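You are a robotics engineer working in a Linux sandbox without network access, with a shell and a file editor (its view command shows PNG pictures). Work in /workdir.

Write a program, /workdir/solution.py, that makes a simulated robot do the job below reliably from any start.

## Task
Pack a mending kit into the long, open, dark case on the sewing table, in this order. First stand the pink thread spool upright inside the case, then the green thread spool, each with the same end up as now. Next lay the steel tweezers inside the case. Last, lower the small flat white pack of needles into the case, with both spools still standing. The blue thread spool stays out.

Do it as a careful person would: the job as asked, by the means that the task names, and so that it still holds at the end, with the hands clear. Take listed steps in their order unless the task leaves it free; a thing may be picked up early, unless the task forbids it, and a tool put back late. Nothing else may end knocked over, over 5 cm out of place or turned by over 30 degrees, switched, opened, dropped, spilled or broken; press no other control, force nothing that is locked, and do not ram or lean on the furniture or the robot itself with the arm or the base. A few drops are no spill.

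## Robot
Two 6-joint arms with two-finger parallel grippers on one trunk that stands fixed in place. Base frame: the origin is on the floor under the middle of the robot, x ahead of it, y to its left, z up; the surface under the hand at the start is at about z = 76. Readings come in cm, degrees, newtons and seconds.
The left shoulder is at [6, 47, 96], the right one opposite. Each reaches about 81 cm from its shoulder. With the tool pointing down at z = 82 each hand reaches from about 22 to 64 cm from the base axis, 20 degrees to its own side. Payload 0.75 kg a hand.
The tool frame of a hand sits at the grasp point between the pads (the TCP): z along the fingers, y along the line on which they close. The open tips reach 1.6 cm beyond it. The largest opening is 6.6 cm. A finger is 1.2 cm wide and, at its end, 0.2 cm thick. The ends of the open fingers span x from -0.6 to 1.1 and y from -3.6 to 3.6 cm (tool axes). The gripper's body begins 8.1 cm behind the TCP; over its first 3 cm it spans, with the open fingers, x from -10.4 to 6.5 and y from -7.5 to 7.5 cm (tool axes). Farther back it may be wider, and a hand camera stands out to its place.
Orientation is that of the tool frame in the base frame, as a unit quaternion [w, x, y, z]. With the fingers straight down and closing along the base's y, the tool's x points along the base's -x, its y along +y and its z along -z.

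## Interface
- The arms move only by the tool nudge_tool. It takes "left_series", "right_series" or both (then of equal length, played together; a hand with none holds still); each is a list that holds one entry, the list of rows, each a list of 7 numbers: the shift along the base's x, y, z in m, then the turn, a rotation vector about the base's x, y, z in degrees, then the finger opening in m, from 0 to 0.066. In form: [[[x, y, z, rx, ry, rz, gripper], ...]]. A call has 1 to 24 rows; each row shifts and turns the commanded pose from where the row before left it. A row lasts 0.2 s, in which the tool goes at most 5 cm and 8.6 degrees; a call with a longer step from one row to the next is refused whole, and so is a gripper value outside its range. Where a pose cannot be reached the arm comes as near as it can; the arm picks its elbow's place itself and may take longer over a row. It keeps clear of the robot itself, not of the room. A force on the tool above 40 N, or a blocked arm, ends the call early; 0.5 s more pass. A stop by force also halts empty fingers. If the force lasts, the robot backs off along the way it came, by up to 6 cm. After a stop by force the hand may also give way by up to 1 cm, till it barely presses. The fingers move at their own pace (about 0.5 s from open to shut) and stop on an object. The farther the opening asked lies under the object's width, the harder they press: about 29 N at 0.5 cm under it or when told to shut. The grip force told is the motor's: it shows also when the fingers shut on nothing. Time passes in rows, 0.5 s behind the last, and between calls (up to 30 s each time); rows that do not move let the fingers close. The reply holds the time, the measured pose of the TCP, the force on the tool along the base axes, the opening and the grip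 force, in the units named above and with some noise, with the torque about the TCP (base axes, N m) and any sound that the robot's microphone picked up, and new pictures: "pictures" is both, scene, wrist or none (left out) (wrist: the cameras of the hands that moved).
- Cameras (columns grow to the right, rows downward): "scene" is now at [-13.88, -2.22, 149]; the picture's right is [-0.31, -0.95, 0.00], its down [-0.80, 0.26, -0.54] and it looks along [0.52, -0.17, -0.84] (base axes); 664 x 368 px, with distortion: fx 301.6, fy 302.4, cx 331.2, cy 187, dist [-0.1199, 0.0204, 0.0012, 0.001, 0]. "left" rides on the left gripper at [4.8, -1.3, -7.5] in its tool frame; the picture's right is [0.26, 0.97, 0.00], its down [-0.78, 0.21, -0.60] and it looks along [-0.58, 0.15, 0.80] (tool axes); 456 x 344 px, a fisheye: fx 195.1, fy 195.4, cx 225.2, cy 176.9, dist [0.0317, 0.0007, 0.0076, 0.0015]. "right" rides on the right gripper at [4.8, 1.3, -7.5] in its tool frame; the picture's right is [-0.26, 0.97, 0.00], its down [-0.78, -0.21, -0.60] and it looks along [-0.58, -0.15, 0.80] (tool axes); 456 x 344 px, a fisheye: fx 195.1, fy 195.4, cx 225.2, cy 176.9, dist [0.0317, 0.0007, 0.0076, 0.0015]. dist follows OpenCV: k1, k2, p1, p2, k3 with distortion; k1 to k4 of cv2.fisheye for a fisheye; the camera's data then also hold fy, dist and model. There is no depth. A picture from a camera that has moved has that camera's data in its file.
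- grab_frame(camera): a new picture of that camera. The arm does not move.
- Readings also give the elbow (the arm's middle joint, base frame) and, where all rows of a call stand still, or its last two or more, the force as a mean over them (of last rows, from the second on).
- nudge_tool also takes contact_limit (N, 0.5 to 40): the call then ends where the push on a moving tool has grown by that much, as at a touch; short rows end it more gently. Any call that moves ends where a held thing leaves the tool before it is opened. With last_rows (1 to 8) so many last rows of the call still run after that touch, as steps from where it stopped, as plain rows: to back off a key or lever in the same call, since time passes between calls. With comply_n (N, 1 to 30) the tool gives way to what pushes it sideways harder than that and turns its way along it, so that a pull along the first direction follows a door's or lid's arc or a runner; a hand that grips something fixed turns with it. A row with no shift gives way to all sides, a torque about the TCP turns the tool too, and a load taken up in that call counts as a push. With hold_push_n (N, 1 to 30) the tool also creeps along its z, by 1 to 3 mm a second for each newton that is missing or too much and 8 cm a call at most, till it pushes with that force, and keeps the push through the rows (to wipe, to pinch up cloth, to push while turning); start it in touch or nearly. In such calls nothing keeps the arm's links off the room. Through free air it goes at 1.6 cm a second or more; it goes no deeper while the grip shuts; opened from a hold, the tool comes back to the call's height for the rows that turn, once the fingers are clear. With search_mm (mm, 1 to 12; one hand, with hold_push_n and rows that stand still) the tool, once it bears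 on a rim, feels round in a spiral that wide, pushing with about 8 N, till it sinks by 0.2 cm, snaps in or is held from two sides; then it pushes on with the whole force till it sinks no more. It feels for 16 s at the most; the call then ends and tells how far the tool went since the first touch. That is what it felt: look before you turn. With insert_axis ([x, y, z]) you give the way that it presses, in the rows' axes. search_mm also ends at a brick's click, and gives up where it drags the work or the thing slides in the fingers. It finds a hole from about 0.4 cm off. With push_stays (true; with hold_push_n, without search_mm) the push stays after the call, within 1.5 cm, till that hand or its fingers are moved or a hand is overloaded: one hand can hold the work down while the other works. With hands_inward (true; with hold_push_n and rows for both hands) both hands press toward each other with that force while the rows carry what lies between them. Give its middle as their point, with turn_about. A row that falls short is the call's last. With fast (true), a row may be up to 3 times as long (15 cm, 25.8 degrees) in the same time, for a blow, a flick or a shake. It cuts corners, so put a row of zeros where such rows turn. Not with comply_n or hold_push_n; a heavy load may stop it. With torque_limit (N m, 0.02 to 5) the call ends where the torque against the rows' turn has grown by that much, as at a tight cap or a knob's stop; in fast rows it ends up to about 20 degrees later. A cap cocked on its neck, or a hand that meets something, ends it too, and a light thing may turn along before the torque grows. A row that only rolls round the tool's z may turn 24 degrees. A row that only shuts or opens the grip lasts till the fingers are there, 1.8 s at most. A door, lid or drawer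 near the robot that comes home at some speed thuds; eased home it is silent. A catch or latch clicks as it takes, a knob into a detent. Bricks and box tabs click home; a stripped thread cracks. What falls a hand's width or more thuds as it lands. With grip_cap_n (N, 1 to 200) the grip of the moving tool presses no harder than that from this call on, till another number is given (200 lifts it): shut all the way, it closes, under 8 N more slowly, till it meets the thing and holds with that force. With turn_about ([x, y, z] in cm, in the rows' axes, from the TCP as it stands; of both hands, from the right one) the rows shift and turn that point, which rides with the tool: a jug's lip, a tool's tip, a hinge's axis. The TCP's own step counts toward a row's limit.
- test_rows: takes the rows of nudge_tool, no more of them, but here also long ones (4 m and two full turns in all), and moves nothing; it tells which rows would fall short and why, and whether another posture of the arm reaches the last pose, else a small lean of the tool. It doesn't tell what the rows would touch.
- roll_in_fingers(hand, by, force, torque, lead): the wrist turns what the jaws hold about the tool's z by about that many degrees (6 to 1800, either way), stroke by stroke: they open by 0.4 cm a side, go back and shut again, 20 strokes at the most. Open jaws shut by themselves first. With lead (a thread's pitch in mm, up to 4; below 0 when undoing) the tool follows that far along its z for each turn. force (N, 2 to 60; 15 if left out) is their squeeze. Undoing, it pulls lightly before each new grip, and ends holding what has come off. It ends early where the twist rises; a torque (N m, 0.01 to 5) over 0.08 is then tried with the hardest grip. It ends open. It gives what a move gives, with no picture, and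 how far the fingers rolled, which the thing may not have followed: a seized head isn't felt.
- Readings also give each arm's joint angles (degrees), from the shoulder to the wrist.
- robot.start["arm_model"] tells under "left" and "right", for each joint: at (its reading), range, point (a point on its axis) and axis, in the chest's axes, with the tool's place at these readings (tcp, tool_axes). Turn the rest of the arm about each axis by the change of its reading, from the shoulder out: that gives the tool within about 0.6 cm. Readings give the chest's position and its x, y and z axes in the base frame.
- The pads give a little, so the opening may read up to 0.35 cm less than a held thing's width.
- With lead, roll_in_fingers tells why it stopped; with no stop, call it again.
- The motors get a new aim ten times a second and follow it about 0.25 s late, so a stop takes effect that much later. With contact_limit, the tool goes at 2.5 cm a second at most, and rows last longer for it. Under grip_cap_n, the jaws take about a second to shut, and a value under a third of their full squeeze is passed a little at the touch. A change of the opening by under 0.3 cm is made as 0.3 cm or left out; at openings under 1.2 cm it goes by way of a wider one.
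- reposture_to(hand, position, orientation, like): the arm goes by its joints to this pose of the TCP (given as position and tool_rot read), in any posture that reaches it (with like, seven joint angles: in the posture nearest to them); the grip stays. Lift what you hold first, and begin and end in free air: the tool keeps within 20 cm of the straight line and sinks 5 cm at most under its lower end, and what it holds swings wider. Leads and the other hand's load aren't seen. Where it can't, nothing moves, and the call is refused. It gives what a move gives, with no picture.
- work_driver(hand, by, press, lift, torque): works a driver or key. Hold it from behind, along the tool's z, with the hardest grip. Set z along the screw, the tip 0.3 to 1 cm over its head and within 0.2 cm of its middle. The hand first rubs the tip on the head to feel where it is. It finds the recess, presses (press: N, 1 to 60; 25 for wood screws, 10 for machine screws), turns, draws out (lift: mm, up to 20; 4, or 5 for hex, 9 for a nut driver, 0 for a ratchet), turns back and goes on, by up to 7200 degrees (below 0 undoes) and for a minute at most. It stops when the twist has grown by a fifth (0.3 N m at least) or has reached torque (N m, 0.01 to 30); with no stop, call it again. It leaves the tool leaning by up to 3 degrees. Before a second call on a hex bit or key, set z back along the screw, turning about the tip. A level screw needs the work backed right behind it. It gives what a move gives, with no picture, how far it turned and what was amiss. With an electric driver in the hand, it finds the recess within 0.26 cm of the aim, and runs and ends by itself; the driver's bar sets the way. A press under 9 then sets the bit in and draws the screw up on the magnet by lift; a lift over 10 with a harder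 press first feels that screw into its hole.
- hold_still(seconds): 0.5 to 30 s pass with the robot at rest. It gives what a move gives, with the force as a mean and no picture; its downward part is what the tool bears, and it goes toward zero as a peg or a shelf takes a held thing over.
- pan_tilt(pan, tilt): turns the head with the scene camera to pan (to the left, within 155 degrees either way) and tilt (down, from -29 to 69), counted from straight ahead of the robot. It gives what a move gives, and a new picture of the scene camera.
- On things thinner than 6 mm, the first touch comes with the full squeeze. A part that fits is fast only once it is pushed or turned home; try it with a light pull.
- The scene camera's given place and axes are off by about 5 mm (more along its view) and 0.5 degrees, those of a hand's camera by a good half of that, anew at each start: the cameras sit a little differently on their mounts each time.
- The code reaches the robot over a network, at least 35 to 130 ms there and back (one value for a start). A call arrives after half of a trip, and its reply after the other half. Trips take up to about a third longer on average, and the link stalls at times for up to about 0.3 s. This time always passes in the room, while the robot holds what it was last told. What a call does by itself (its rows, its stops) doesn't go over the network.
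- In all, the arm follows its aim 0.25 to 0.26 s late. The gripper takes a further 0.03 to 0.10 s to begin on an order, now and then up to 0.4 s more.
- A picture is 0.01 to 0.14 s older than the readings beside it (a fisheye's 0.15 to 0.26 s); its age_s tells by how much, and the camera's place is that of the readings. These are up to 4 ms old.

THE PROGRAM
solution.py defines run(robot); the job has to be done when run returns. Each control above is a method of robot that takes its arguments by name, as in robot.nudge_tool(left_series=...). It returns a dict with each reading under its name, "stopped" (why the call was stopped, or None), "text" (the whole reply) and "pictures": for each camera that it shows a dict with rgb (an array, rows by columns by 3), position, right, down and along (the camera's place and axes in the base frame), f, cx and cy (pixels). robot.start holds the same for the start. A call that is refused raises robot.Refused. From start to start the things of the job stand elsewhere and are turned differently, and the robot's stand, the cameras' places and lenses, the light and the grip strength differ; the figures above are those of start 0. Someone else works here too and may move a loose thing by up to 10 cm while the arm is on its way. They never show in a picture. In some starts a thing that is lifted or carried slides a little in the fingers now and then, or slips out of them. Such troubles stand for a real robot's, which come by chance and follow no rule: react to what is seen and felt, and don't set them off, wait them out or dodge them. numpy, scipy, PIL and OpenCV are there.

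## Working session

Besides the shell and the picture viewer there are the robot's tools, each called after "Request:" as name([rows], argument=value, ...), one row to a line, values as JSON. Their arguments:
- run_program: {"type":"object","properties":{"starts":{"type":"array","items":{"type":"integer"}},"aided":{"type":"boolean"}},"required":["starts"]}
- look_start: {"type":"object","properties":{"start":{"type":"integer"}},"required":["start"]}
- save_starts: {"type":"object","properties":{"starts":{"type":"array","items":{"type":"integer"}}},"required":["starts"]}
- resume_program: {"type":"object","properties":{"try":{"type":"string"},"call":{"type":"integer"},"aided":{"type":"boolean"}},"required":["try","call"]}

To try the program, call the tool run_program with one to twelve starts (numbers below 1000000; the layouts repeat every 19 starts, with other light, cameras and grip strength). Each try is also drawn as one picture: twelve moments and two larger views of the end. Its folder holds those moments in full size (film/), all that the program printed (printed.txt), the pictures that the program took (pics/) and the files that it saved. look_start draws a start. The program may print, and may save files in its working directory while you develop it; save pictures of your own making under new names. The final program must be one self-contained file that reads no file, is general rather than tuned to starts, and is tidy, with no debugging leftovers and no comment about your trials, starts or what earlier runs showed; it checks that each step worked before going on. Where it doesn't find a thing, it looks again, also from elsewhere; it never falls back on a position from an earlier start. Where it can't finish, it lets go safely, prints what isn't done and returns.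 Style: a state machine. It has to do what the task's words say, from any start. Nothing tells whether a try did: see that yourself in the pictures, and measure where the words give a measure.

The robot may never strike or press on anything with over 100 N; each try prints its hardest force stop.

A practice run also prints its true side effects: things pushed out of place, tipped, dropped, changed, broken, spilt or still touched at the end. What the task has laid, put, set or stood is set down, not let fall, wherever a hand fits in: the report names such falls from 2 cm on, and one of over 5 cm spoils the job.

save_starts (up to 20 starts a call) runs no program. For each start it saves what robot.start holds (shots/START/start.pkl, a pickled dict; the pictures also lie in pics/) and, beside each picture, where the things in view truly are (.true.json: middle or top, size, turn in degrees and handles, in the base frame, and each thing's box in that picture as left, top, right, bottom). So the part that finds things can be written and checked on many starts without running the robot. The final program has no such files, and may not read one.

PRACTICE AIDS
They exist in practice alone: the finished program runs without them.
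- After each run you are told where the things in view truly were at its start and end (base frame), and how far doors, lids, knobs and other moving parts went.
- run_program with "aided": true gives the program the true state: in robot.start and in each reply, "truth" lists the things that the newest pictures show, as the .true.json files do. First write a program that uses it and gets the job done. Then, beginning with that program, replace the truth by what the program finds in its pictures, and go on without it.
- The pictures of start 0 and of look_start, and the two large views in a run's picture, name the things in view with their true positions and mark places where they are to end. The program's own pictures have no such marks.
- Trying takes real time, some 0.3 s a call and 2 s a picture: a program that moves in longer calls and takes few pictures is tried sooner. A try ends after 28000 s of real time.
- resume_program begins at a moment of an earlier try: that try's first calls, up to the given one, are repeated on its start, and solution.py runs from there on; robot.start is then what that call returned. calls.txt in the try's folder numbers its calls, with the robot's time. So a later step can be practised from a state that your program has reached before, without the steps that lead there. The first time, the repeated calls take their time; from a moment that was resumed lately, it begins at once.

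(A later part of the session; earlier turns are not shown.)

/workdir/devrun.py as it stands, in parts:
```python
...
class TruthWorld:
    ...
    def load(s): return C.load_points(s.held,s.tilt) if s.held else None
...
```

```bash
cd /workdir && cat src/p4_arm.py src/p5_job.py
```

```text
# ----------------------------------------------------------------------------------- moving an arm

# Friction makes each joint trail its aim by about this much, on the side it came from.
PLAY = np.array([0.08, 1.0, 0.22, 0.08, 0.12, 0.1])
MAX_ROWS = 24


class Setback(Exception):
    """A step did not go as planned."""


class Arm:
    """Moves one arm along joint paths, and leads each joint by its play so that it really gets there."""

    def __init__(self, robot, hand):
        self.robot, self.hand = robot, hand
        self.signs = np.array([-1, 1, 1, -1, 1, -1]) if hand == 'left' else np.ones(6)
        self.grip = FULL_OPEN
        self.position, self.travelled = np.array(robot.start[f'{hand}_position'], float), 0.
        self.read(robot.start)
        self.aim, self.side, self.offset = self.joints, np.zeros(6), np.zeros(6)

    def read(self, reply):
        w, x, y, z = reply[f'{self.hand}_tool_rot']
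        position = np.array(reply[f'{self.hand}_position'], float)
        self.travelled += np.linalg.norm(position - self.position)
        self.position, self.axes = position, Rotation.from_quat([x, y, z, w]).as_matrix()
        angles = np.delete(reply[f'{self.hand}_joint angles'], 2) * self.signs - [0, 0, 90, 0, 0, 0]
        self.joints = inverse(self.hand, self.position, self.axes, angles)
        self.opening = reply[f'{self.hand}_opening']

    def checked(self, reply):
        self.read(reply)
        if reply['stopped'] or 'short by' in reply['text']:
            self.aim, self.side, self.offset = None, np.zeros(6), np.zeros(6)
            raise Setback(f'the {self.hand} arm was stopped: {reply["stopped"] or "out of reach"}')
        return reply

    def reposture(self, joints):
        """Go by the joints. This also makes the commanded pose known, after a call that ended early."""
        position, axes = forward(self.hand, joints)
        x, y, z, w = Rotation.from_matrix(axes).as_quat().tolist()
        like = np.insert((joints + [0, 0, 90, 0, 0, 0]) * self.signs, 2, 0)
        self.side = np.clip((joints - self.joints) / 2, -1, 1)
        self.checked(self.robot.reposture_to(hand=self.hand, position=position.tolist(),
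                                             orientation=[w, x, y, z], like=like.tolist()))
        self.aim = joints
        self.offset = self.aim - self.joints - PLAY * self.side

    def send(self, rows, **options):
        rows = [[*map(float, row), self.grip / 100] for row in rows]
        return self.checked(self.robot.nudge_tool(**{f'{self.hand}_series': [rows]}, **options))

    def follow(self, path, step):
        """Go through the joint angles of the path, at most step cm a row."""
        if self.aim is None:
            self.reposture(self.joints)
        aims, last = [self.aim], self.joints
        for joints in path:
            self.side = np.clip(self.side + (joints - last) / 0.08, -1, 1)
            aims.append(joints + self.offset + PLAY * self.side)
            last = joints
        aims = np.vstack([aims[0]] + [joint_line(a, b, 0.25) for a, b in zip(aims, aims[1:])])
        shifts, turns = self.steps(aims)
        lengths = np.maximum(np.linalg.norm(shifts, axis=1) / step, np.linalg.norm(turns, axis=1) / 7)
        lengths = np.r_[0, np.cumsum(lengths + 1e-9)]
        marks = np.linspace(0, lengths[-1], int(lengths[-1]) + 2)
        shifts, turns = self.steps(np.stack([np.interp(marks, lengths, angles) for angles in aims.T], 1))
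        rows = np.vstack([np.c_[shifts / 100, turns], np.zeros(6)])
        self.aim = aims[-1]
        for k in range(0, len(rows), MAX_ROWS):
            self.send(rows[k:k + MAX_ROWS])
        trust = 1. if len(rows) > 5 else 0.7
        self.offset += trust * (np.clip(self.aim - self.joints - PLAY * self.side, -3, 3) - self.offset)

    def steps(self, joints):
        positions, axes = forward(self.hand, joints)
        return np.diff(positions, axis=0), spin_of(axes[1:] @ np.swapaxes(axes[:-1], -1, -2))

    def travel(self, route):
        """Go along the corners of a route. Rows cannot lead the wrist through its straight posture."""
        path = []
        for start, end in zip(route, route[1:]):
            if min(start[4], end[4]) < 10 and max(start[4], end[4]) > -10:
                if path:
                    self.follow(np.vstack(path), 3.5)
                path = []
                self.reposture(end + self.offset)
            else:
                path.append(joint_line(start, end))
        if path:
            self.follow(np.vstack(path), 3.5)

    def slide_to(self, position, axes, step=1.5):
        """Go straight to a pose, as the joints read it."""
        share = np.linspace(0, 1, int(np.linalg.norm(position - self.position) / 1.5) + 2)[1:, None]
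        between = Rotation.from_rotvec(share * spin_of(axes @ self.axes.T), degrees=True).as_matrix() @ self.axes
        self.follow(inverse(self.hand, self.position + share * (position - self.position), between, self.joints), step)

    def set_grip(self, opening, **options):
        self.grip = float(np.clip(opening, 0, FULL_OPEN))
        self.send(np.zeros((3, 6)), **options)

    def picture(self):
        return self.send(np.zeros((1, 6)), pictures='wrist')['pictures'][self.hand]


# ------------------------------------------------------------------------------------------ the job

MAX_SETBACKS = 4
SQUEEZE = 22


class Job:
    """The state machine. Each state does one step, checks it, and returns the next state."""

    def __init__(self, robot):
        self.robot = robot
        self.rng = np.random.default_rng(0)
        self.arms = {hand: Arm(robot, hand) for hand in HANDS}
        self.world = World(self.arms)
        self.rest = {hand: self.rest_posture(arm) for hand, arm in self.arms.items()}
        self.packed = []
        self.setbacks = 0
        self.arm = self.name = None     # the arm at work, and the thing it works on
        self.pick = self.place = None   # the planned holds
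        self.case_then = None           # where the case stood when the place was planned
        self.way = None                 # the hold on whose way out the tool is, and how far back

    def run(self):
        state = self.survey
        while state:
            try:
                state = state()
            except (Setback, self.robot.Refused) as trouble:
                print(f'Setback: {trouble}')
                self.setbacks += 1
                state = self.recover if self.setbacks <= MAX_SETBACKS else self.give_up

    # States

    def survey(self):
        """Look over the table with the arms out of the way, until all that is needed is found."""
        for arm in self.arms.values():
            self.park(arm)
        self.world.survey(self.robot, self.needed())
        missing = [name for name in self.needed() if name not in self.world.base]
        if missing:
            raise Setback('cannot find the ' + ' and the '.join(TITLE[name] for name in missing))
        return self.plan

    def plan(self):
        """Choose the hand, the grip and the place for the next thing."""
        names = [name for name in ORDER if name not in self.packed]
        if not names:
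            return self.finish
        self.name = names[0]
        grips = {}
        for k, name in enumerate(names):
            solids = self.world.solids(without=names[:k + 1])
            grips[name] = {(hand, tilt): entry for hand in HANDS for tilt, entry in
                           table_holds(name, hand, self.world.spot(name), solids, self.rng).items()}
        own = grips[self.name]
        if not own:
            raise Setback(f'no way to grip the {TITLE[self.name]}')
        costs = {name: self.grip_costs(found) for name, found in grips.items()}
        hand, self.place = self.choose(costs)
        grip = hand, self.place[TILT]
        if costs[self.name][grip] >= REGRASP_COST:
            grip, self.place = self.stopover({key: entry[0] for key, entry in own.items()}, grip)
        if self.arm not in (None, self.arms[grip[0]]):
            self.park(self.arm)
        self.arm, self.pick = self.arms[grip[0]], own[grip][1]
        return self.approach

    def approach(self):
        """Hover over the thing and look at it again."""
        self.arm.set_grip(pick_opening(self.name))
        self.hover(self.pick)
        return self.descend if self.aim_at_thing() else self.plan

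    def descend(self):
        """Come close to the thing and look once more."""
        self.move_along(self.pick, first_leg(self.name) + 1.5)
        if self.aim_at_thing():
            return self.grasp
        self.move_along(self.pick, HOVER)
        return self.plan

    def grasp(self):
        """Take the thing and lift it."""
        self.move_along(self.pick, first_leg(self.name), tolerance=0.2)
        self.move_along(self.pick, 0, tolerance=0.15)
        self.arm.set_grip(0, grip_cap_n=SQUEEZE)
        self.check_grip()
        self.world.take(self.name, self.arm, self.pick[TILT])
        self.move_along(self.pick, HOVER)
        self.check_grip()
        return self.carry

    def carry(self):
        """Hover over the place, and look at it and at the thing in the fingers."""
        self.hover(self.place)
        return self.lower if self.aim_at_place() else self.replan

    def replan(self):
        """Choose another place for the thing in the hand."""
        self.place = self.place_for_held()
        return self.carry

    def lower(self):
        """Bring the thing close to its support and look once more."""
        self.move_along(self.place, HOVER - 1, tolerance=0.2)
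        self.move_along(self.place, 4., tolerance=0.25)
        if self.aim_at_place():
            return self.set_down
        self.move_along(self.way[0], HOVER)
        return self.replan

    def set_down(self):
        """Let the thing touch, open the fingers and draw them out."""
        self.move_along(self.place, 1., tolerance=0.2)
        self.move_along(self.place, -0.1, tolerance=0.2)
        self.check_grip()
        in_case = self.place[Z] > TABLE
        self.arm.set_grip(release_opening(self.name) if in_case else pick_opening(self.name))
        self.world.release(self.place)
        self.move_along(self.place, HOVER)
        return self.inspect

    def inspect(self):
        """See that the thing is where it was put."""
        self.arm.set_grip(FULL_OPEN)
        self.look(self.name)
        if self.world.in_case(self.name):
            self.packed.append(self.name)
        return self.plan

    def finish(self):
        for arm in self.arms.values():
            self.park(arm)
        self.world.survey(self.robot, self.needed())
        print('The kit is packed.')
        return None

    def recover(self):
        """Get the tool clear after a setback, and go on from what is known now."""
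        if self.arm and self.world.held and not self.gripping():
            self.world.lose()
        if self.arm and not self.world.held:
            self.arm.set_grip(pick_opening(self.name) if self.way is None or self.way[0][Z] == TABLE
                              else release_opening(self.name))
        if self.way:
            self.move_along(self.way[0], HOVER)
        return self.replan if self.world.held else self.survey

    def give_up(self):
        print('Not done: ' + ', '.join(TITLE[name] for name in ORDER if name not in self.packed))
        return None

    # Steps that the states share

    def needed(self):
        return ['machine', 'case'] + [name for name in ORDER if name not in self.packed]

    @staticmethod
    def grip_costs(grips):
        """What each hand and tilt costs beyond the best grip. Any can be had by way of a second grasp."""
        least = min([cost for cost, _ in grips.values()], default=0)
        return {(hand, tilt): min(grips.get((hand, tilt), [np.inf])[0] - least, REGRASP_COST)
                for hand in HANDS for tilt in TILTS}

    def choose(self, grip_costs):
        """The hand and the hold in the case for the first of these things, with room for the others."""
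        choices, hands = {}, []
        self.case_then = self.world.pose('case')
        solids = self.world.solids(without=list(grip_costs), open_case=True)
        for name, costs in grip_costs.items():
            found = []
            for hand in sorted({hand for hand, _ in costs}):
                by_tilt = {tilt: cost for (other, tilt), cost in costs.items() if other == hand}
                found.append(case_holds(name, hand, self.case_then, solids, by_tilt, self.rng, self.world.foot(name)))
                hands += [hand] * len(found[-1][1]) * (name == self.name)
            choices[name] = tuple(np.concatenate(part) for part in zip(*found))
        if not hands:
            raise Setback(f'no room in the case for the {TITLE[self.name]}')
        k = choose_place(choices, self.rng)
        return hands[k], choices[self.name][0][k]

    def stopover(self, grips, wanted):
        """The grip and the place on the table from which the thing can be taken with the wanted grip."""
        solids = self.world.solids(without=[self.name])
        spots = table_spots(self.name, self.world.pose('machine'), solids, self.world.pose(self.name))
        grip, place = plan_regrasp(self.name, grips, wanted, spots, solids, self.rng, self.world.foot(self.name))
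        if grip is None:
            raise Setback(f'no place on the table to take the {TITLE[self.name]} anew')
        return grip, place

    def place_for_held(self):
        costs = {name: self.grip_costs({}) for name in ORDER if name not in self.packed}
        costs[self.name] = {(self.arm.hand, self.world.held_tilt()): 0.}
        return self.choose(costs)[1]

    @staticmethod
    def rest_posture(arm):
        """Raised and drawn in, and turned outward so that the head sees the table."""
        outward = np.sign(SHOULDER[arm.hand][1])
        waist = outward * max(outward * arm.joints[0], 15)
        position = SHOULDER[arm.hand] + turn(2, waist) @ [18, 0, 20]
        return inverse(arm.hand, position, tool_axes(waist, 0))

    def park(self, arm):
        rest = self.rest[arm.hand]
        if np.abs(arm.joints - rest).max() < 5:
            return
        if 'machine' in self.world.base:
            self.travel(arm, rest)
        else:
            arm.reposture(arm.joints)
            arm.travel([arm.joints, np.r_[arm.joints[0], rest[1:5], arm.joints[5]], rest])

    def travel(self, arm, goal):
        route = plan_route(arm.hand, arm.joints, goal, arm.opening, self.world.solids(), self.world.load(), self.rng)
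        if route is None:
            raise Setback(f'no free way for the {arm.hand} arm')
        self.way = None
        arm.travel(route)

    def target(self, hold, back):
        """The pose that the readings must show for the tool to be so far back from a hold."""
        pose = hold_pose(self.name, self.arm.hand, hold, back, self.world.foot(self.name))
        return self.world.as_read(self.arm, *pose)

    def hover(self, hold):
        down = inverse(self.arm.hand, *self.target(hold, 0))
        self.travel(self.arm, inverse(self.arm.hand, *self.target(hold, HOVER), down))
        self.way = hold, HOVER

    def move_along(self, hold, back, tolerance=None):
        """Move on a hold's way out; with a tolerance, go on till the readings agree."""
        corner, last = first_leg(self.name), self.way[1]
        stops = [corner] * bool(min(back, last) < corner < max(back, last)) + [back]
        for stop in stops:
            self.way = hold, min(self.way[1], stop)
            self.arm.slide_to(*self.target(hold, stop), 1. if min(stop, self.way[1]) < corner else 1.5)
            self.way = hold, stop
        position, axes = self.target(hold, back)
        for _ in range(3 if tolerance else 0):
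            if np.abs(position - self.arm.position).max() > tolerance:
                self.arm.slide_to(position, axes, 1.)

    def look(self, *names):
        return self.world.look(self.arm, self.arm.picture(), names)

    def gripping(self):
        return 0.5 * SIZE[self.name][1] < self.arm.opening < SIZE[self.name][1] + 0.4

    def check_grip(self):
        if not self.gripping():
            raise Setback(f'the {TITLE[self.name]} is not in the fingers')

    def aim_at_thing(self):
        """Look, and bring the planned grasp up to date. False if it has to be planned anew."""
        self.look(self.name)
        if self.name not in self.world.base:
            raise Setback(f'the {TITLE[self.name]} is not where it was')
        spot, hold = self.world.spot(self.name), self.pick.copy()
        hold[:3] = spot[:3]
        if self.name not in SPOOLS:
            hold[YAW] += wrap(spot[3] - hold[YAW], 180)
        if np.linalg.norm(hold[:2] - self.pick[:2]) > 3 or abs(hold[YAW] - self.pick[YAW]) > 15:
            return False
        self.pick = hold
        return True

    def aim_at_place(self):
        """Look, and bring the planned place up to date. False if it has to be planned anew."""
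        self.look(self.name)
        self.check_grip()
        if self.place[Z] == TABLE:
            return True
        case, hold = self.world.pose('case'), self.place.copy()
        hold[:3] = from_frame(case, to_frame(self.case_then, hold[:3]))
        hold[YAW] += case[2] - self.case_then[2]
        if np.linalg.norm(hold[:2] - self.place[:2]) > 2:
            return False
        self.place, self.case_then = hold, case
        return True


def run(robot):
    Job(robot).run()
```

```bash
cd /workdir && cat devrun.py lay.py dev.py trk.py build.sh solution.py
```

```text
import sys,pickle,time,traceback; sys.path.insert(0,'/workdir')
import numpy as np, core as C, lay
np.set_printoptions(precision=2,suppress=True,linewidth=170,sign=' ')
class Log:
    def __init__(s,robot): s.r=robot; s.start=robot.start; s.Refused=robot.Refused; s.log=[('start',{},robot.start,{})]; s.job=None; s.tag=''
    def __getattr__(s,k):
        def f(**a):
            meta=dict(tag=s.tag,name=s.job and s.job.name)
            try: r=getattr(s.r,k)(**a)
            except s.Refused as e: s.log.append((k,a,str(e),meta)); raise
            s.log.append((k,a,r,meta))
            for w in('sound','thud','click'):
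                if w in r['text']: print('   TEXT',[l for l in r['text'].split('\n') if w in l]); break
            return r
        return f
def traced(job,robot):
    robot.job=job
    for n in 'survey search plan approach descend grasp carry replan lower set_down inspect finish recover give_up'.split():
        if hasattr(job,n):
            def mk(n,f):
                def g():
                    robot.tag=n; t=time.process_time(); o=f(); a=job.arm
                    if n in('plan','replan') and job.name and job.place is not None: print(f'{n} {job.name} {a.hand} pick',job.pick.round(1),'place',job.place.round(1),'%.0fs'%(time.process_time()-t))
                    if n=='grasp': print('  opening',a.opening)
                    return o
                return g
            setattr(job,n,mk(n,getattr(job,n)))
class TruthWorld:
    def __init__(s,arms):
        s.arms=arms; s.base={}; s.p={}; s.held=None; s.robot=arms['left'].robot
        t=[t for t in s.robot.start['truth'] if t['name'].startswith('black')][0]
        s.L=min((lay.layout(k) for k in range(19)),key=lambda L:np.linalg.norm(L['case'][:2]-t['centre'][:2]))
    def sync(s):
        tr=s.robot.log[-1][2].get('truth',[]); sp=[]
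        for t in tr:
            n=t['name']; c=t.get('centre'); k=None
            if n.startswith('black case'): k='case'
            if n=='tweezers': k=n
            if 'pack of' in n: k='pack'
            if n=='thread spool': k=min([q for q in C.SPOOLS if q in s.p],key=lambda q:np.linalg.norm(s.p[q][:2]-c[:2]))
            if k and k==s.held: print('  held',k,(np.array(c)-s.arm.position)@s.arm.axes,t.get('tilt'))
            elif k:
                new=np.array([c[0],c[1],t['yaw']+90*(k=='pack')]); d=np.linalg.norm(new[:2]-s.p[k][:2])
                if k=='case': new[2]=s.p[k][2]+C.wrap(new[2]-s.p[k][2],180)
                if d>.15 or t.get('tilt'): print('  truth',k,'off by',new[:2]-s.p[k][:2],c[2],t.get('tilt'))
                s.p[k]=new; s.base[k]=C.FLOOR if k!='case' and s.in_case(k) else C.TABLE
    def survey(s,robot,names):
        if not s.p:
            s.p={k:v.copy() for k,v in s.L.items()}; s.base={k:C.TABLE for k in s.p}
        c=np.mean([s.p[k] for k in ('case','machine','green','tweezers')],0)[:2]-[-13,0]
        robot.pan_tilt(pan=float(np.degrees(np.arctan2(c[1],c[0]))),tilt=float(np.degrees(np.arctan2(70,np.linalg.norm(c))))); s.sync()
    def look(s,arm,pic,names): s.sync()
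    def pose(s,n): return s.p[n].copy()
    def spot(s,n): return np.array([*s.p[n][:2],s.base[n],s.p[n][2]])
    def solids(s,without=(),open_case=False):
        o=C.fixed_solids(s.p['machine'],0.3)+[C.thing_solid(n,s.p[n],s.base[n],.12) for n in s.base if n not in ('machine','case',s.held,*without)]
        return o+(C.case_walls(s.p['case']) if open_case else [C.thing_solid('case',s.p['case'],C.TABLE,.1)])
    def take(s,n,arm,tilt): s.held,s.arm,s.tilt=n,arm,tilt
    def release(s,hold): s.p[s.held]=hold[[0,1,3]]; s.base[s.held]=min(hold[2],C.FLOOR); s.held=None
    def lose(s): s.held=None
    def foot(s,n): return C.foot_in_tool(n,s.tilt) if n==s.held else None
    def held_tilt(s): return s.tilt
    def load(s): return C.load_points(s.held,s.tilt) if s.held else None
    def as_read(s,arm,p,R): return p,R
    def in_case(s,n): return np.all(np.abs(C.to_frame(s.p['case'],[*s.p[n][:2],0])[:2])<C.INSIDE)
def run(robot,truth=False):
    robot=Log(robot)
    if truth: C.World=TruthWorld
    try:
        job=C.Job(robot); traced(job,robot); job.run()
    finally: pickle.dump(robot.log,open('log.pkl','wb')); print(' '*1800)
import pickle,json,glob,numpy as np,core as C
def layout(s):
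    s%=19; tr={}
    for f in sorted(glob.glob(f'/workdir/shots/{s}/pics/*.true.json')):
        for t in json.load(open(f))['things']: tr[t['name'],tuple(t.get('centre') or t.get('top'))]=t
    o={}; tr=list(tr.values())
    hw=[t for t in tr if t['name']=='handwheel']
    o['machine']=np.array([*hw[0]['centre'][:2],0.]) if s!=2 else np.array([49.96,74.46,45.])
    sp=[]
    for t in tr:
        n=t['name']; c=t.get('centre')
        if n.startswith('black case'): o['case']=np.array([c[0],c[1],t['yaw']])
        if n=='tweezers': o['tweezers']=np.array([c[0],c[1],t['yaw']])
        if 'pack of' in n: o['pack']=np.array([c[0],c[1],t['yaw']+90])
        if n=='thread spool':
            if abs(t['yaw']+90-o['machine'][2])<.6 and C.to_frame(o['machine'],c)[1]<-45: o['blue']=np.array([c[0],c[1],0.])
            else: sp.append(np.array([c[0],c[1],0.]))
    sp.sort(key=lambda p:-C.to_frame(o['machine'],p)[1]); o['pink'],o['green']=sp
    return o
import numpy as np, cv2, pickle, json
from scipy.spatial.transform import Rotation as Rot
def R_of(q): return Rot.from_quat([q[1],q[2],q[3],q[0]]).as_matrix()
def camR(p):
    U,_,V=np.linalg.svd(np.column_stack([p['right'],p['down'],p['along']])); return U@V
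def proj(p,X,R=None,c=None):
    R=camR(p) if R is None else R; c=np.asarray(p['position']) if c is None else c
    Y=(np.asarray(X,float)-c)@R; d=p['dist']
    if p['model']=='fisheye':
        r=np.hypot(Y[...,0],Y[...,1])+1e-12; t=np.arctan2(r,Y[...,2]); t2=t*t
        s=t*(1+t2*(d[0]+t2*(d[1]+t2*(d[2]+t2*d[3]))))/r; x=Y[...,0]*s; y=Y[...,1]*s
    else:
        a=Y[...,0]/Y[...,2]; b=Y[...,1]/Y[...,2]; r2=a*a+b*b; k=1+r2*(d[0]+r2*(d[1]+r2*d[4]))
        x=a*k+2*d[2]*a*b+d[3]*(r2+2*a*a); y=b*k+d[2]*(r2+2*b*b)+2*d[3]*a*b
    return np.stack([p['f']*x+p['cx'],p['fy']*y+p['cy']],-1)
def warp(p,X,**k):
    uv=proj(p,X,**k).astype(np.float32); return cv2.remap(np.ascontiguousarray(p['rgb'][:,:,::-1]),uv[...,0],uv[...,1],cv2.INTER_CUBIC)
def rot(ax,deg): return Rot.from_rotvec(np.array(ax,float)*deg,degrees=True).as_matrix()
X_,Y_,Z_=np.eye(3)
SH={'left':np.array([6,47,96.]),'right':np.array([6,-47,96.])}
# canonical joints: yaw(+z), shoulder pitch(+y), elbow pitch (+y), roll(+x), pitch(+y), roll(+x); flange x=tool z
TOOL=np.array([[0,0,1],[0,1,0],[-1,0,0.]])
def canon(h,j):
    s=-1 if h=='left' else 1
    return np.array([s*j[0],j[1],j[3]-90,s*j[4],j[5],s*j[6]])
def fk(h,q,off=np.array([20,0,0.])):
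    R=rot(Z_,q[0])@rot(Y_,q[1]); e=SH[h]+R@[5.955,0,30]; R=R@rot(Y_,q[2]); w=e+R@[30,0,0]
    R=R@rot(X_,q[3])@rot(Y_,q[4])@rot(X_,q[5]); return w+R@off,R@TOOL
def ikn(h,p,R,q0):
    from scipy.optimize import least_squares
    def f(q):
        a,B=fk(h,q); return np.r_[a-p,Rot.from_matrix(B@R.T).as_rotvec()*20]
    return least_squares(f,q0).x
def corners(t):
    s=np.array(t['size'])/2; c=np.array([[a,b,d] for a in(-1,1) for b in(-1,1) for d in(-1,1)])*s
    return c@rot(Z_,t['yaw']).T+t['centre']
def ik(h,p,R):
    F=R@TOOL.T; w=p-20*F[:,0]-SH[h]; q0=np.arctan2(w[1],w[0]); r=np.hypot(w[0],w[1]); d=np.hypot(r,w[2]); a=np.hypot(5.955,30)
    if d>59.3: return None
    A=np.arccos((a*a+d*d-900)/(2*a*d)); B=np.arccos((a*a+900-d*d)/(60*a)); be=np.arctan2(5.955,30)
    q1=np.pi/2-np.arctan2(w[2],r)-A-be; q2=np.pi/2-B+be
    q=np.degrees([q0,q1,q2]); M=(rot(Z_,q[0])@rot(Y_,q[1]+q[2])).T@F
    return np.r_[q,Rot.from_matrix(M).as_euler('XYX',degrees=True)]
def toolcam(r,h):
    p=r['pictures'][h]; R=R_of(r[h+'_tool_rot']); return R.T@camR(p),R.T@(p['position']-np.array(r[h+'_position']))
def sample(img,uv):
    uv=uv.astype(np.float32); sh=uv.shape[:-1]; u=uv.reshape(-1,1,2) if uv.ndim!=3 else uv
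    o=cv2.remap(img,u[...,0],u[...,1],cv2.INTER_LINEAR,borderMode=cv2.BORDER_REPLICATE); return o.reshape(sh+img.shape[2:])
def search(g,uv,n,reach,dark=None):
    s=np.arange(-reach-3,reach+3.01,0.5); P=sample(g,uv[:,None]+s[None,:,None]*n[:,None])
    G=P[:,8:-4]-P[:,4:-8]; s=s[6:-6]; ins=P[:,:-12]; out=P[:,12:]
    S=G*(ins<dark if dark else 1)*np.exp(-0.5*(s/reach)**2)
    k=np.clip(S.argmax(1),1,len(s)-2); i=np.arange(len(k)); a,b,c=G[i,k-1],G[i,k],G[i,k+1]
    off=s[k]+0.5*np.clip(0.5*(a-c)/np.minimum(a-2*b+c,-1e-6),-1,1)
    return off,b*(S.max(1)>0),ins[i,k],out[i,k]
def grey(pic,s=0.7): return cv2.GaussianBlur(pic['rgb'].astype(np.float32).mean(2),(0,0),s)
from dev import *
from scipy.optimize import least_squares
m_,C_=pickle.load(open('fing.pkl','rb'))
HULL=np.array([[.9,0,1.6],[-.1,0,1.6],[.9,.2,1.6],[-1.7,0,-5.5],[1.9,2.2,-3],[3.2,0,-4.6],[3.2,2.8,-4.6],[3.3,2.8,-6],[-1.7,2.8,-5.5],[2.8,0,-8],[2.8,2.8,-8],[-1.7,0,-8]])
def fmask(pic,Rc,c,w):
    H,W=pic['rgb'].shape[:2]; m=np.zeros((H,W),np.uint8)
    for sg in(1,-1):
        V=HULL.copy(); V[:,1]=sg*(V[:,1]+w/2)
        for a in range(len(V)):
            for b in range(a):
                cv2.fillConvexPoly(m,cv2.convexHull(np.round(proj(pic,np.r_[np.linspace(V[a],V[b],6),V.mean(0)[None]],Rc,c)).astype(np.int32)),1)
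    yy,xx=np.mgrid[:H,:W]; m[np.hypot(xx-pic['cx'],yy-pic['cy'])>222]=1; m[315:]=1; m[:2]=1
    return cv2.dilate(m,np.ones((9,9),np.uint8))
def box_sil(cen,yaw,size,cam,step=1.0,top_only=False):
    R=rot(Z_,yaw); h=np.array(size)/2; l=(cam-cen)@R; P=[];T=[];N=[]
    for ax in range(3):
        a,b=(ax+1)%3,(ax+2)%3
        for sa in(-1,1):
            for sb in(-1,1):
                fa,fb=l[a]*sa>h[a],l[b]*sb>h[b]
                if top_only:
                    if not((a==2 and sa==1) or (b==2 and sb==1)) or (fa and fb): continue
                elif fa==fb: continue
                n=max(2,int(2*h[ax]/step)); p=np.zeros((n,3)); p[:,ax]=np.linspace(-.85,.85,n)*h[ax]; p[:,a]=sa*h[a]; p[:,b]=sb*h[b]
                P+=list(p); T+=[np.eye(3)[ax]]*n; N+=[np.eye(3)[a]*sa+np.eye(3)[b]*sb]*n
    P=np.array(P); return P@R.T+cen,np.array(T)@R.T,(P*0.9)@R.T+cen
def disc(cen,r=1.4,n=16):
    a=np.arange(n)*2*np.pi/n; u=np.c_[np.cos(a),np.sin(a),0*a]; return cen+r*u,np.cross(Z_,u),cen+0*u
def hidden(P,cam,cen,yaw,size):
    R=rot(Z_,yaw); o=(cam-cen)@R; d=(P-cam)@R; h=np.array(size)/2; d=np.where(abs(d)<1e-9,1e-9,d)
    t1,t2=(-h-o)/d,(h-o)/d; lo=np.minimum(t1,t2).max(1); hi=np.maximum(t1,t2).min(1); return (lo<hi)&(lo<1)&(hi>0)
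def track(r,h,truth,mount,x0=None,draw=False,reaches=(20,14,9,5,3,2,2)):
    pic=r['pictures'][h]; Rc,c=toolcam(r,h); Rc=rot(mount[3:],1)@Rc; c=c+mount[:3]
    Rt=R_of(r[h+'_tool_rot']); pt=np.array(r[h+'_position']); mask=fmask(pic,Rc,c,r[h+'_opening'])
    def pose(x): R=rot(x[:3],1)@Rt; return R@Rc,pt+x[3:]+R@c
    f=cv2.GaussianBlur(pic['rgb'].astype(np.float32),(0,0),0.7); g=f.mean(2)
    wood=-(f[...,0]-f[...,2])/(g+20)*120
    case=[t for t in truth if t['name'].startswith('black case')][0]
    sp=sorted([t for t in truth if t['name']=='thread spool'],key=lambda t:-t['centre'][1]); pack=[t for t in truth if 'pack' in t['name']][0]
    x=np.zeros(6) if x0 is None else x0.copy()
    for reach in reaches:
        R,cam=pose(x); E=[(box_sil(case['centre'],case['yaw'],case['size'],cam,0.8),g,75,25,0)]
        if reach<10:
            E+=[(disc(np.array(t['centre'])+[0,0,2.15]),wood,-25,20,1) for t in sp[1:]]+[(disc(np.array(sp[0]['centre'])+[0,0,2.15]),-g,-170,12,1)]
            E+=[(box_sil(pack['centre'],pack['yaw'],pack['size'],cam,0.7,True),-g,-150,15,1)]
        PP=[];UV=[];NN=[]
        for (P,T,I),img,dark,mins,occ in E:
            uv=proj(pic,P,R,cam); t=proj(pic,P+T*1e-3,R,cam)-uv; n=t[:,::-1]*[1,-1]; n/=np.linalg.norm(n,axis=1)[:,None]
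            n*=np.sign(np.sum(n*(uv-proj(pic,I,R,cam)),1))[:,None]
            off,st,i_,o_=search(img,uv,n,reach,dark); e=uv+off[:,None]*n
            ok=(st>mins)&(sample(mask.astype(np.float32),e)<.01)&(e[:,0]>2)&(e[:,0]<453)&~hidden(P,cam,np.array([-5,0,80]),0,[44,130,7])
            if occ: ok&=~hidden(P,cam,case['centre'],case['yaw'],np.array(case['size'])+.6)
            PP.append(P[ok]);UV.append(e[ok]);NN.append(n[ok])
        cnt=[len(p) for p in PP]; P,UV,N=map(np.concatenate,(PP,UV,NN))
        def res(x): return np.r_[np.sum((proj(pic,P,*pose(x))-UV)*N,1)/max(.5,reach/4),x[:3]/4,x[3:]/1.2]
        s=least_squares(res,x,loss='cauchy'); x=s.x
    sd=np.sqrt(np.diag(np.linalg.inv(s.jac.T@s.jac))); rr=res(x)[:-6]*.5
    im=None
    if draw:
        im=pic['rgb'][:,:,::-1].copy(); im[mask>0]//=2
        for (P_,T,I),*_ in E:
            for u in proj(pic,P_,*pose(x)): cv2.circle(im,tuple(int(round(a)) for a in u),1,(0,255,0),-1)
    return x,sd,np.median(abs(rr)) if len(rr) else 9,cnt,im
if __name__=='__main__':
    np.set_printoptions(precision=1,suppress=True,linewidth=170,sign=' ')
    out=[];ims=[]
    for s,run in((7,'004_start7'),(17,'004_start17'),(4,'003_start4')):
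        log=pickle.load(open(f'runs/{run}/log.pkl','rb')); truth=log[0][4]['truth']
        for tag,h,p,R,r in log:
            if tag in('cal','up','dn'):
                x,sd,e,cnt,im=track(r,h,truth,C_[2*s+(h=='right')],draw=True); q=canon(h,r[h+'_joint angles'])
                out.append((s,tag,h,p,R,{k:v for k,v in r.items() if k!='pictures'},x,sd,e,cnt)); ims.append(im)
                if s==7: print(s,tag[:2],h[0],np.round(q).astype(int),x[:3],x[3:],'sd',sd[:3].max().round(1),sd[3:].max().round(2),'%.2f'%e,cnt)
    pickle.dump(out,open('trk.pkl','wb'))
    cv2.imwrite('v/a.png',np.vstack([np.hstack(ims[i:i+9:3]) for i in (0,20)]))
cd /workdir; cat src/p*.py > core.py
import sys; sys.path.insert(0,'/workdir')
import devrun
def run(robot): devrun.run(robot,truth=True)
```

```bash
cd /workdir && cat d6.py && cat d7.py && python -c "
import pickle
log=pickle.load(open('runs/009_start0/log.pkl','rb'))
for i,(k,a,r,m) in enumerate(log):
    if isinstance(r,dict) and r.get('pictures'): print(i,k,m,list(r['pictures']),r.get('clock'))
"; ls runs/009_start0 runs/009_start0/pics | head -80
```

```text
from dev import *
from scipy.optimize import least_squares
np.set_printoptions(precision=3,suppress=True,linewidth=160)
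D=[];nc=0
for s in range(20):
    d=pickle.load(open(f'shots/{s}/start.pkl','rb'))
    for h in('left','right'): D.append((nc,d,h)); nc+=1
for s in(7,17):
    log=pickle.load(open(f'runs/004_start{s}/log.pkl','rb'))
    for tag,h,p,R,r in log:
        if tag=='fing' and r[h+'_opening']>1 or tag=='cal' and len(D)%2: D.append((2*s+(h=='right'),r,h))
        elif tag=='cal' and np.random.rand()<.4: D.append((2*s+(h=='right'),r,h))
def pts(m,w):
    xa,xb,za,zb,xc,xe,ye,t,y0=m
    P=[];T=[];I=[]
    for sg in(1,-1):
        f=lambda x,y,z:np.array([x,sg*(y+y0+w/2),z])
        for a,b,ts in((f(xa,0,za),f(xb,0,zb),np.linspace(.25,.75,5)),(f(xb,0,zb),f(xc,0,-5.5),np.linspace(.05,.6,12)),(f(xa,t,za),f(xe,ye,-3),np.linspace(.05,.7,12))):
            P+=[a+(b-a)*u for u in ts]; T+=[b-a]*len(ts); I+=[f(0.3,0.8,-1.5)]*len(ts)
    return np.array(P),np.array(T),np.array(I)
m=np.array([1.1,-0.1,1.6,1.6,-2.5,2.0,2.2,0.2,0]); C=np.zeros((nc,6))
for reach in(12,8,5,3,2,2):
    M=[]
    for ci,r,h in D:
        pic=r['pictures'][h]; Rc,c=toolcam(r,h); Rc=rot(C[ci,3:],1)@Rc; w=r[h+'_opening']; P,T,I=pts(m,w)
        uv=proj(pic,P,Rc,c+C[ci,:3]); t=proj(pic,P+T*1e-3,Rc,c+C[ci,:3])-uv; n=t[:,::-1]*[1,-1]; n/=np.linalg.norm(n,axis=1)[:,None]
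        n*=np.sign(np.sum(n*(uv-proj(pic,I,Rc,c+C[ci,:3])),1))[:,None]
        off,st,i_,o_=search(grey(pic),uv,n,reach,70); ok=(st>20)&(o_>2*i_)
        M.append((ci,pic,*toolcam(r,h),w,uv+off[:,None]*n,n,ok))
    def res(m,C,MM):
        return np.concatenate([(np.sum((proj(pic,pts(m,w)[0],rot(C[ci,3:],1)@Rc,c+C[ci,:3])-uv)*n,1))[ok] for ci,pic,Rc,c,w,uv,n,ok in MM])
    def f(x):
        m=x[:9]; C=x[9:].reshape(-1,6); return np.r_[res(m,C,M),(C[:,:3]/0.2).ravel(),(C[:,3:]/0.2).ravel(),(m[2]-1.6)*1,(m[7]-.2)*5,m[8]*5]
    x=np.r_[m,C.ravel()]
    for it in range(2):
        r0=f(x); J=np.zeros((len(r0),len(x))); own=np.r_[np.concatenate([[a[0]]*a[-1].sum() for a in M]),np.repeat(np.arange(nc),3),np.repeat(np.arange(nc),3),-1,-1,-1].astype(int)
        for k in range(9): y=x.copy(); y[k]+=1e-3; J[:,k]=(f(y)-r0)/1e-3
        for k in range(6):
            y=x.copy(); y[9+k::6]+=1e-3; dd=(f(y)-r0)/1e-3; ii=np.where(own>=0)[0]; J[ii,9+k+6*own[ii]]=dd[ii]
        w=1/np.sqrt(1+(r0/max(.5,reach/4))**2); w[-6*nc-3:]=1
        x-=np.linalg.lstsq(J*w[:,None],r0*w,rcond=None)[0]
    m=x[:9]; C=x[9:].reshape(-1,6); print(reach,m,np.median(abs(res(m,C,M))),C.mean(0),C.std(0))
print(C[[14,15,34,35]]); print(np.mean([toolcam(r,h)[1]*[1,1 if h=='right' else -1,1] for c,r,h in D[:40]],0),np.std([toolcam(r,h)[1]*[1,1 if h=='right' else -1,1] for c,r,h in D[:40]],0))
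print([a[-1].sum() for a in M[:40]])
pickle.dump((m,C),open('fing.pkl','wb'))
from trk import *
np.set_printoptions(precision=2,suppress=True,linewidth=170,sign=' ')
T=pickle.load(open('trk.pkl','rb'))
def meas(r,h,truth,mount,x,reach=2):
    pic=r['pictures'][h]; Rc,c=toolcam(r,h); Rc0,c0=Rc,c; Rc=rot(mount[3:],1)@Rc; c=c+mount[:3]
    Rt=R_of(r[h+'_tool_rot']); pt=np.array(r[h+'_position']); mask=fmask(pic,Rc,c,r[h+'_opening'])
    R=rot(x[:3],1)@Rt; R,cam=R@Rc,pt+x[3:]+R@c
    f=cv2.GaussianBlur(pic['rgb'].astype(np.float32),(0,0),0.7); g=f.mean(2); wood=-(f[...,0]-f[...,2])/(g+20)*120
    case,sp,pack=truth
    E=[(box_sil(case['centre'],case['yaw'],case['size'],cam,0.8),g,75,25,0)]
    E+=[(disc(np.array(t['centre'])+[0,0,2.15]),wood,-25,20,1) for t in sp[1:]]+[(disc(np.array(sp[0]['centre'])+[0,0,2.15]),-g,-170,12,1)]
    E+=[(box_sil(pack['centre'],pack['yaw'],pack['size'],cam,0.7,True),-g,-150,15,1)]
    o=[]
    for k,((P,T,I),img,dark,mins,occ) in enumerate(E):
        uv=proj(pic,P,R,cam); t=proj(pic,P+T*1e-3,R,cam)-uv; n=t[:,::-1]*[1,-1]; n/=np.linalg.norm(n,axis=1)[:,None]
        n*=np.sign(np.sum(n*(uv-proj(pic,I,R,cam)),1))[:,None]
        off,st,i_,o_=search(img,uv,n,reach,dark); e=uv+off[:,None]*n
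        ok=(st>mins)&(sample(mask.astype(np.float32),e)<.01)&(e[:,0]>2)&(e[:,0]<453)&~hidden(P,cam,np.array([-5,0,80]),0,[44,130,7])
        if occ: ok&=~hidden(P,cam,case['centre'],case['yaw'],np.array(case['size'])+.6)
        o.append((P[ok],e[ok],n[ok],np.full(ok.sum(),k)))
    return [np.concatenate(a) for a in zip(*o)]+[Rc,c]
def axes(h,q):
    R=np.eye(3);A=[];P=[];p=SH[h].copy()
    for ax,a,l in zip((Z_,Y_,Y_,X_,Y_,X_),q,([0,0,0],[5.955,0,30],[30,0,0],[0,0,0],[0,0,0],[20,0,0])):
        A.append(R@ax);P.append(p.copy());R=R@rot(ax,a);p=p+R@l
    return np.array(A),np.array(P),p
import sys
for s,run in((7,'004_start7'),(17,'004_start17'),(4,'003_start4')):
  log=pickle.load(open(f'runs/{run}/log.pkl','rb')); tr=log[0][4]['truth']
  truth=([t for t in tr if t['name'].startswith('black case')][0],sorted([t for t in tr if t['name']=='thread spool'],key=lambda t:-t['centre'][1]),[t for t in tr if 'pack' in t['name']][0])
  cen=np.array([truth[0]['centre']]+[t['centre'] for t in truth[1][1:]+truth[1][:1]]+[truth[2]['centre']])
  L=[l for l in log if l[0] in('cal','up','dn')]; X=[t for t in T if t[0]==s]
  for h in('right','left'):
    D=[(l[4],t[6]) for l,t in zip(L,X) if l[1]==h]; mount=C_[2*s+(h=='right')]
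    for mode in('free','const','joint','joint+sag','joint+const'):
      xs=[x for r,x in D]; n=len(D)
      def dev(v,i):
        r=D[i][0]; A,P,p=AX[i]
        if mode=='free': return v[30+6*i:36+6*i]
        if mode=='const': return v[30:36]
        d=v[30:36].copy()
        if 'sag' in mode:
            tq=np.array([0,np.cross(p-P[1],-Z_)@A[1]/50,np.cross(p-P[2],-Z_)@A[2]/30,np.cross(p-P[3],-Z_)@A[3]/10,np.cross(p-P[4],-Z_)@A[4]/10,0]); d+=tq*v[36:42]
        x=np.r_[d@A,np.radians(d)@np.cross(A,p-P)]
        if 'const' in mode: x+=v[36:42]
        return x
      AX=[axes(h,canon(h,r[h+'_joint angles'])) for r,x in D]; RT=[(R_of(r[h+'_tool_rot']),np.array(r[h+'_position'])) for r,x in D]
      v=np.zeros(30+(6*n if mode=='free' else 12))
      if mode=='free': v[30:]=np.ravel(xs)
      for it in range(3):
        M=[meas(r,h,truth,mount,x,3) for (r,_),x in zip(D,xs)]
        def one(v,i):
            P,e,nn,k,Rc,c=M[i]; x=dev(v,i); R=rot(x[:3],1)@RT[i][0]; ob=v[:15].reshape(5,3)
            l=P-cen[k]; l=l*(1+(k==0)[:,None]*v[26:29]/[31,10.5,8.6])+(k==0)[:,None]*[0,0,v[28]/2]; a=np.radians(ob[k,2]); Q=cen[k]+l+np.c_[ob[k,0]-a*l[:,1],ob[k,1]+a*l[:,0],0*a]
            pic=dict(D[i][0]['pictures'][h]); pic['f']*=1+v[29]/100; pic['fy']*=1+v[29]/100
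            return np.sum((proj(pic,Q,R@rot(v[23:26],1)@Rc,RT[i][1]+x[3:]+R@(c+v[20:23]))-e)*nn,1)+v[15+k]
        sig=np.r_[np.tile([.03,.03,.3],5),[.5]*5,[.05]*3,[.3]*3,[.001]*3,.5,np.tile([4,4,4,1,1,1] if mode in('free','const') else [3]*6,(len(v)-30)//6)]
        if mode=='joint+const': sig[36:42]=[4,4,4,1,1,1]
        def f(v): return np.r_[np.concatenate([one(v,i) for i in range(n)])/.5,v/sig]
        for j in range(2):
            r0=f(v); J=np.array([(f(v+1e-4*np.eye(len(v))[k])-r0)/1e-4 for k in range(len(v))]).T; w=1/np.sqrt(1+(r0/(4 if it+j==0 else 1.5))**2); w[-len(v):]=1
            v=v-np.linalg.lstsq(J*w[:,None],r0*w,rcond=None)[0]
        xs=[dev(v,i) for i in range(n)]
      e=np.array([np.median(abs(one(v,i))) if len(M[i][0]) else 0 for i in range(n)])
      print(s,h[0],mode.ljust(11),'med %.2f max %.2f'%(e.mean(),e.max()),v[30:42] if mode!='free' else (np.mean(xs,0),np.std(xs,0)),'bias',v[[15,16,18,19]],'f %.2f'%v[29])
0 start {} ['scene', 'right', 'left'] 0.0
5 pan_tilt {'tag': 'survey', 'name': None} ['scene'] 10.5
8 nudge_tool {'tag': 'approach', 'name': 'pink'} ['left'] 25.7
10 nudge_tool {'tag': 'descend', 'name': 'pink'} ['left'] 28.1
17 nudge_tool {'tag': 'carry', 'name': 'pink'} ['left'] 39.7
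20 nudge_tool {'tag': 'lower', 'name': 'pink'} ['left'] 43.1
32 nudge_tool {'tag': 'inspect', 'name': 'pink'} ['left'] 59.0
36 nudge_tool {'tag': 'approach', 'name': 'green'} ['right'] 73.7
38 nudge_tool {'tag': 'descend', 'name': 'green'} ['right'] 76.2
45 nudge_tool {'tag': 'carry', 'name': 'green'} ['right'] 90.2
48 nudge_tool {'tag': 'lower', 'name': 'green'} ['right'] 93.9
56 nudge_tool {'tag': 'inspect', 'name': 'green'} ['right'] 105.6
60 nudge_tool {'tag': 'approach', 'name': 'tweezers'} ['left'] 121.1
62 nudge_tool {'tag': 'descend', 'name': 'tweezers'} ['left'] 123.7
69 nudge_tool {'tag': 'carry', 'name': 'tweezers'} ['left'] 136.9
72 nudge_tool {'tag': 'lower', 'name': 'tweezers'} ['left'] 140.3
80 nudge_tool {'tag': 'inspect', 'name': 'tweezers'} ['left'] 151.5
84 nudge_tool {'tag': 'approach', 'name': 'pack'} ['right'] 164.2
86 nudge_tool {'tag': 'descend', 'name': 'pack'} ['right'] 166.9
94 pan_tilt {'tag': 'survey', 'name': 'pack'} ['scene'] 185.4
97 nudge_tool {'tag': 'approach', 'name': 'pack'} ['right'] 193.8
99 nudge_tool {'tag': 'descend', 'name': 'pack'} ['right'] 196.5
107 nudge_tool {'tag': 'carry', 'name': 'pack'} ['right'] 211.9
110 nudge_tool {'tag': 'lower', 'name': 'pack'} ['right'] 215.5
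118 nudge_tool {'tag': 'inspect', 'name': 'pack'} ['right'] 227.3
120 pan_tilt {'tag': 'finish', 'name': 'pack'} ['scene'] 233.2
runs/009_start0:
calls.txt
film
film.png
log.pkl
pics
printed.txt
solution.py

runs/009_start0/pics:
000_left.json
000_left.png
000_right.json
000_right.png
000_scene.json
000_scene.png
006_scene.json
006_scene.png
011_left.json
011_left.png
013_left.json
013_left.png
022_left.json
022_left.png
026_left.json
026_left.png
040_left.json
040_left.png
045_right.json
045_right.png
048_right.json
048_right.png
057_right.json
057_right.png
061_right.json
061_right.png
071_right.json
071_right.png
077_left.json
077_left.png
079_left.json
079_left.png
088_left.json
088_left.png
091_left.json
091_left.png
100_left.json
100_left.png
106_right.json
106_right.png
108_right.json
108_right.png
117_scene.json
117_scene.png
120_right.json
120_right.png
123_right.json
123_right.png
132_right.json
132_right.png
135_right.json
135_right.png
144_right.json
144_right.png
146_scene.json
146_scene.png
```

```bash
cd /workdir && cat > mont.py <<'E'
import pickle,sys,cv2,numpy as np
def mont(ims,cols,path):
    h=max(i.shape[0] for i in ims); w=max(i.shape[1] for i in ims)
    rows=(len(ims)+cols-1)//cols; o=np.zeros((rows*h,cols*w,3),np.uint8)
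    for k,i in enumerate(ims): o[k//cols*h:k//cols*h+i.shape[0],k%cols*w:k%cols*w+i.shape[1]]=i
    cv2.imwrite(path,o)
if __name__=='__main__':
    log=pickle.load(open(f'runs/{sys.argv[1]}/log.pkl','rb')); ims=[]
    sel=[int(a) for a in sys.argv[3:]]
    for i,(k,a,r,m) in enumerate(log):
        if isinstance(r,dict) and r.get('pictures') and (i in sel or not sel and i>0):
            for c,p in r['pictures'].items():
                if c=='scene' and not sel: continue
                im=p['rgb'][:,:,::-1].copy(); cv2.putText(im,f"{i} {m.get('tag')} {m.get('name')} {c}",(5,im.shape[0]-8),0,.5,(0,255,255),1); ims.append(im)
    mont(ims,int(sys.argv[2]),'v/a.png')
E
python mont.py 009_start0 4 8 10 17 20 32 36 38 45 48 56 60 62 && cp v/a.png v/b.png && python mont.py 009_start0 4 69 72 80 84 86 97 99 107 110 118
```

```text
(no output)
```

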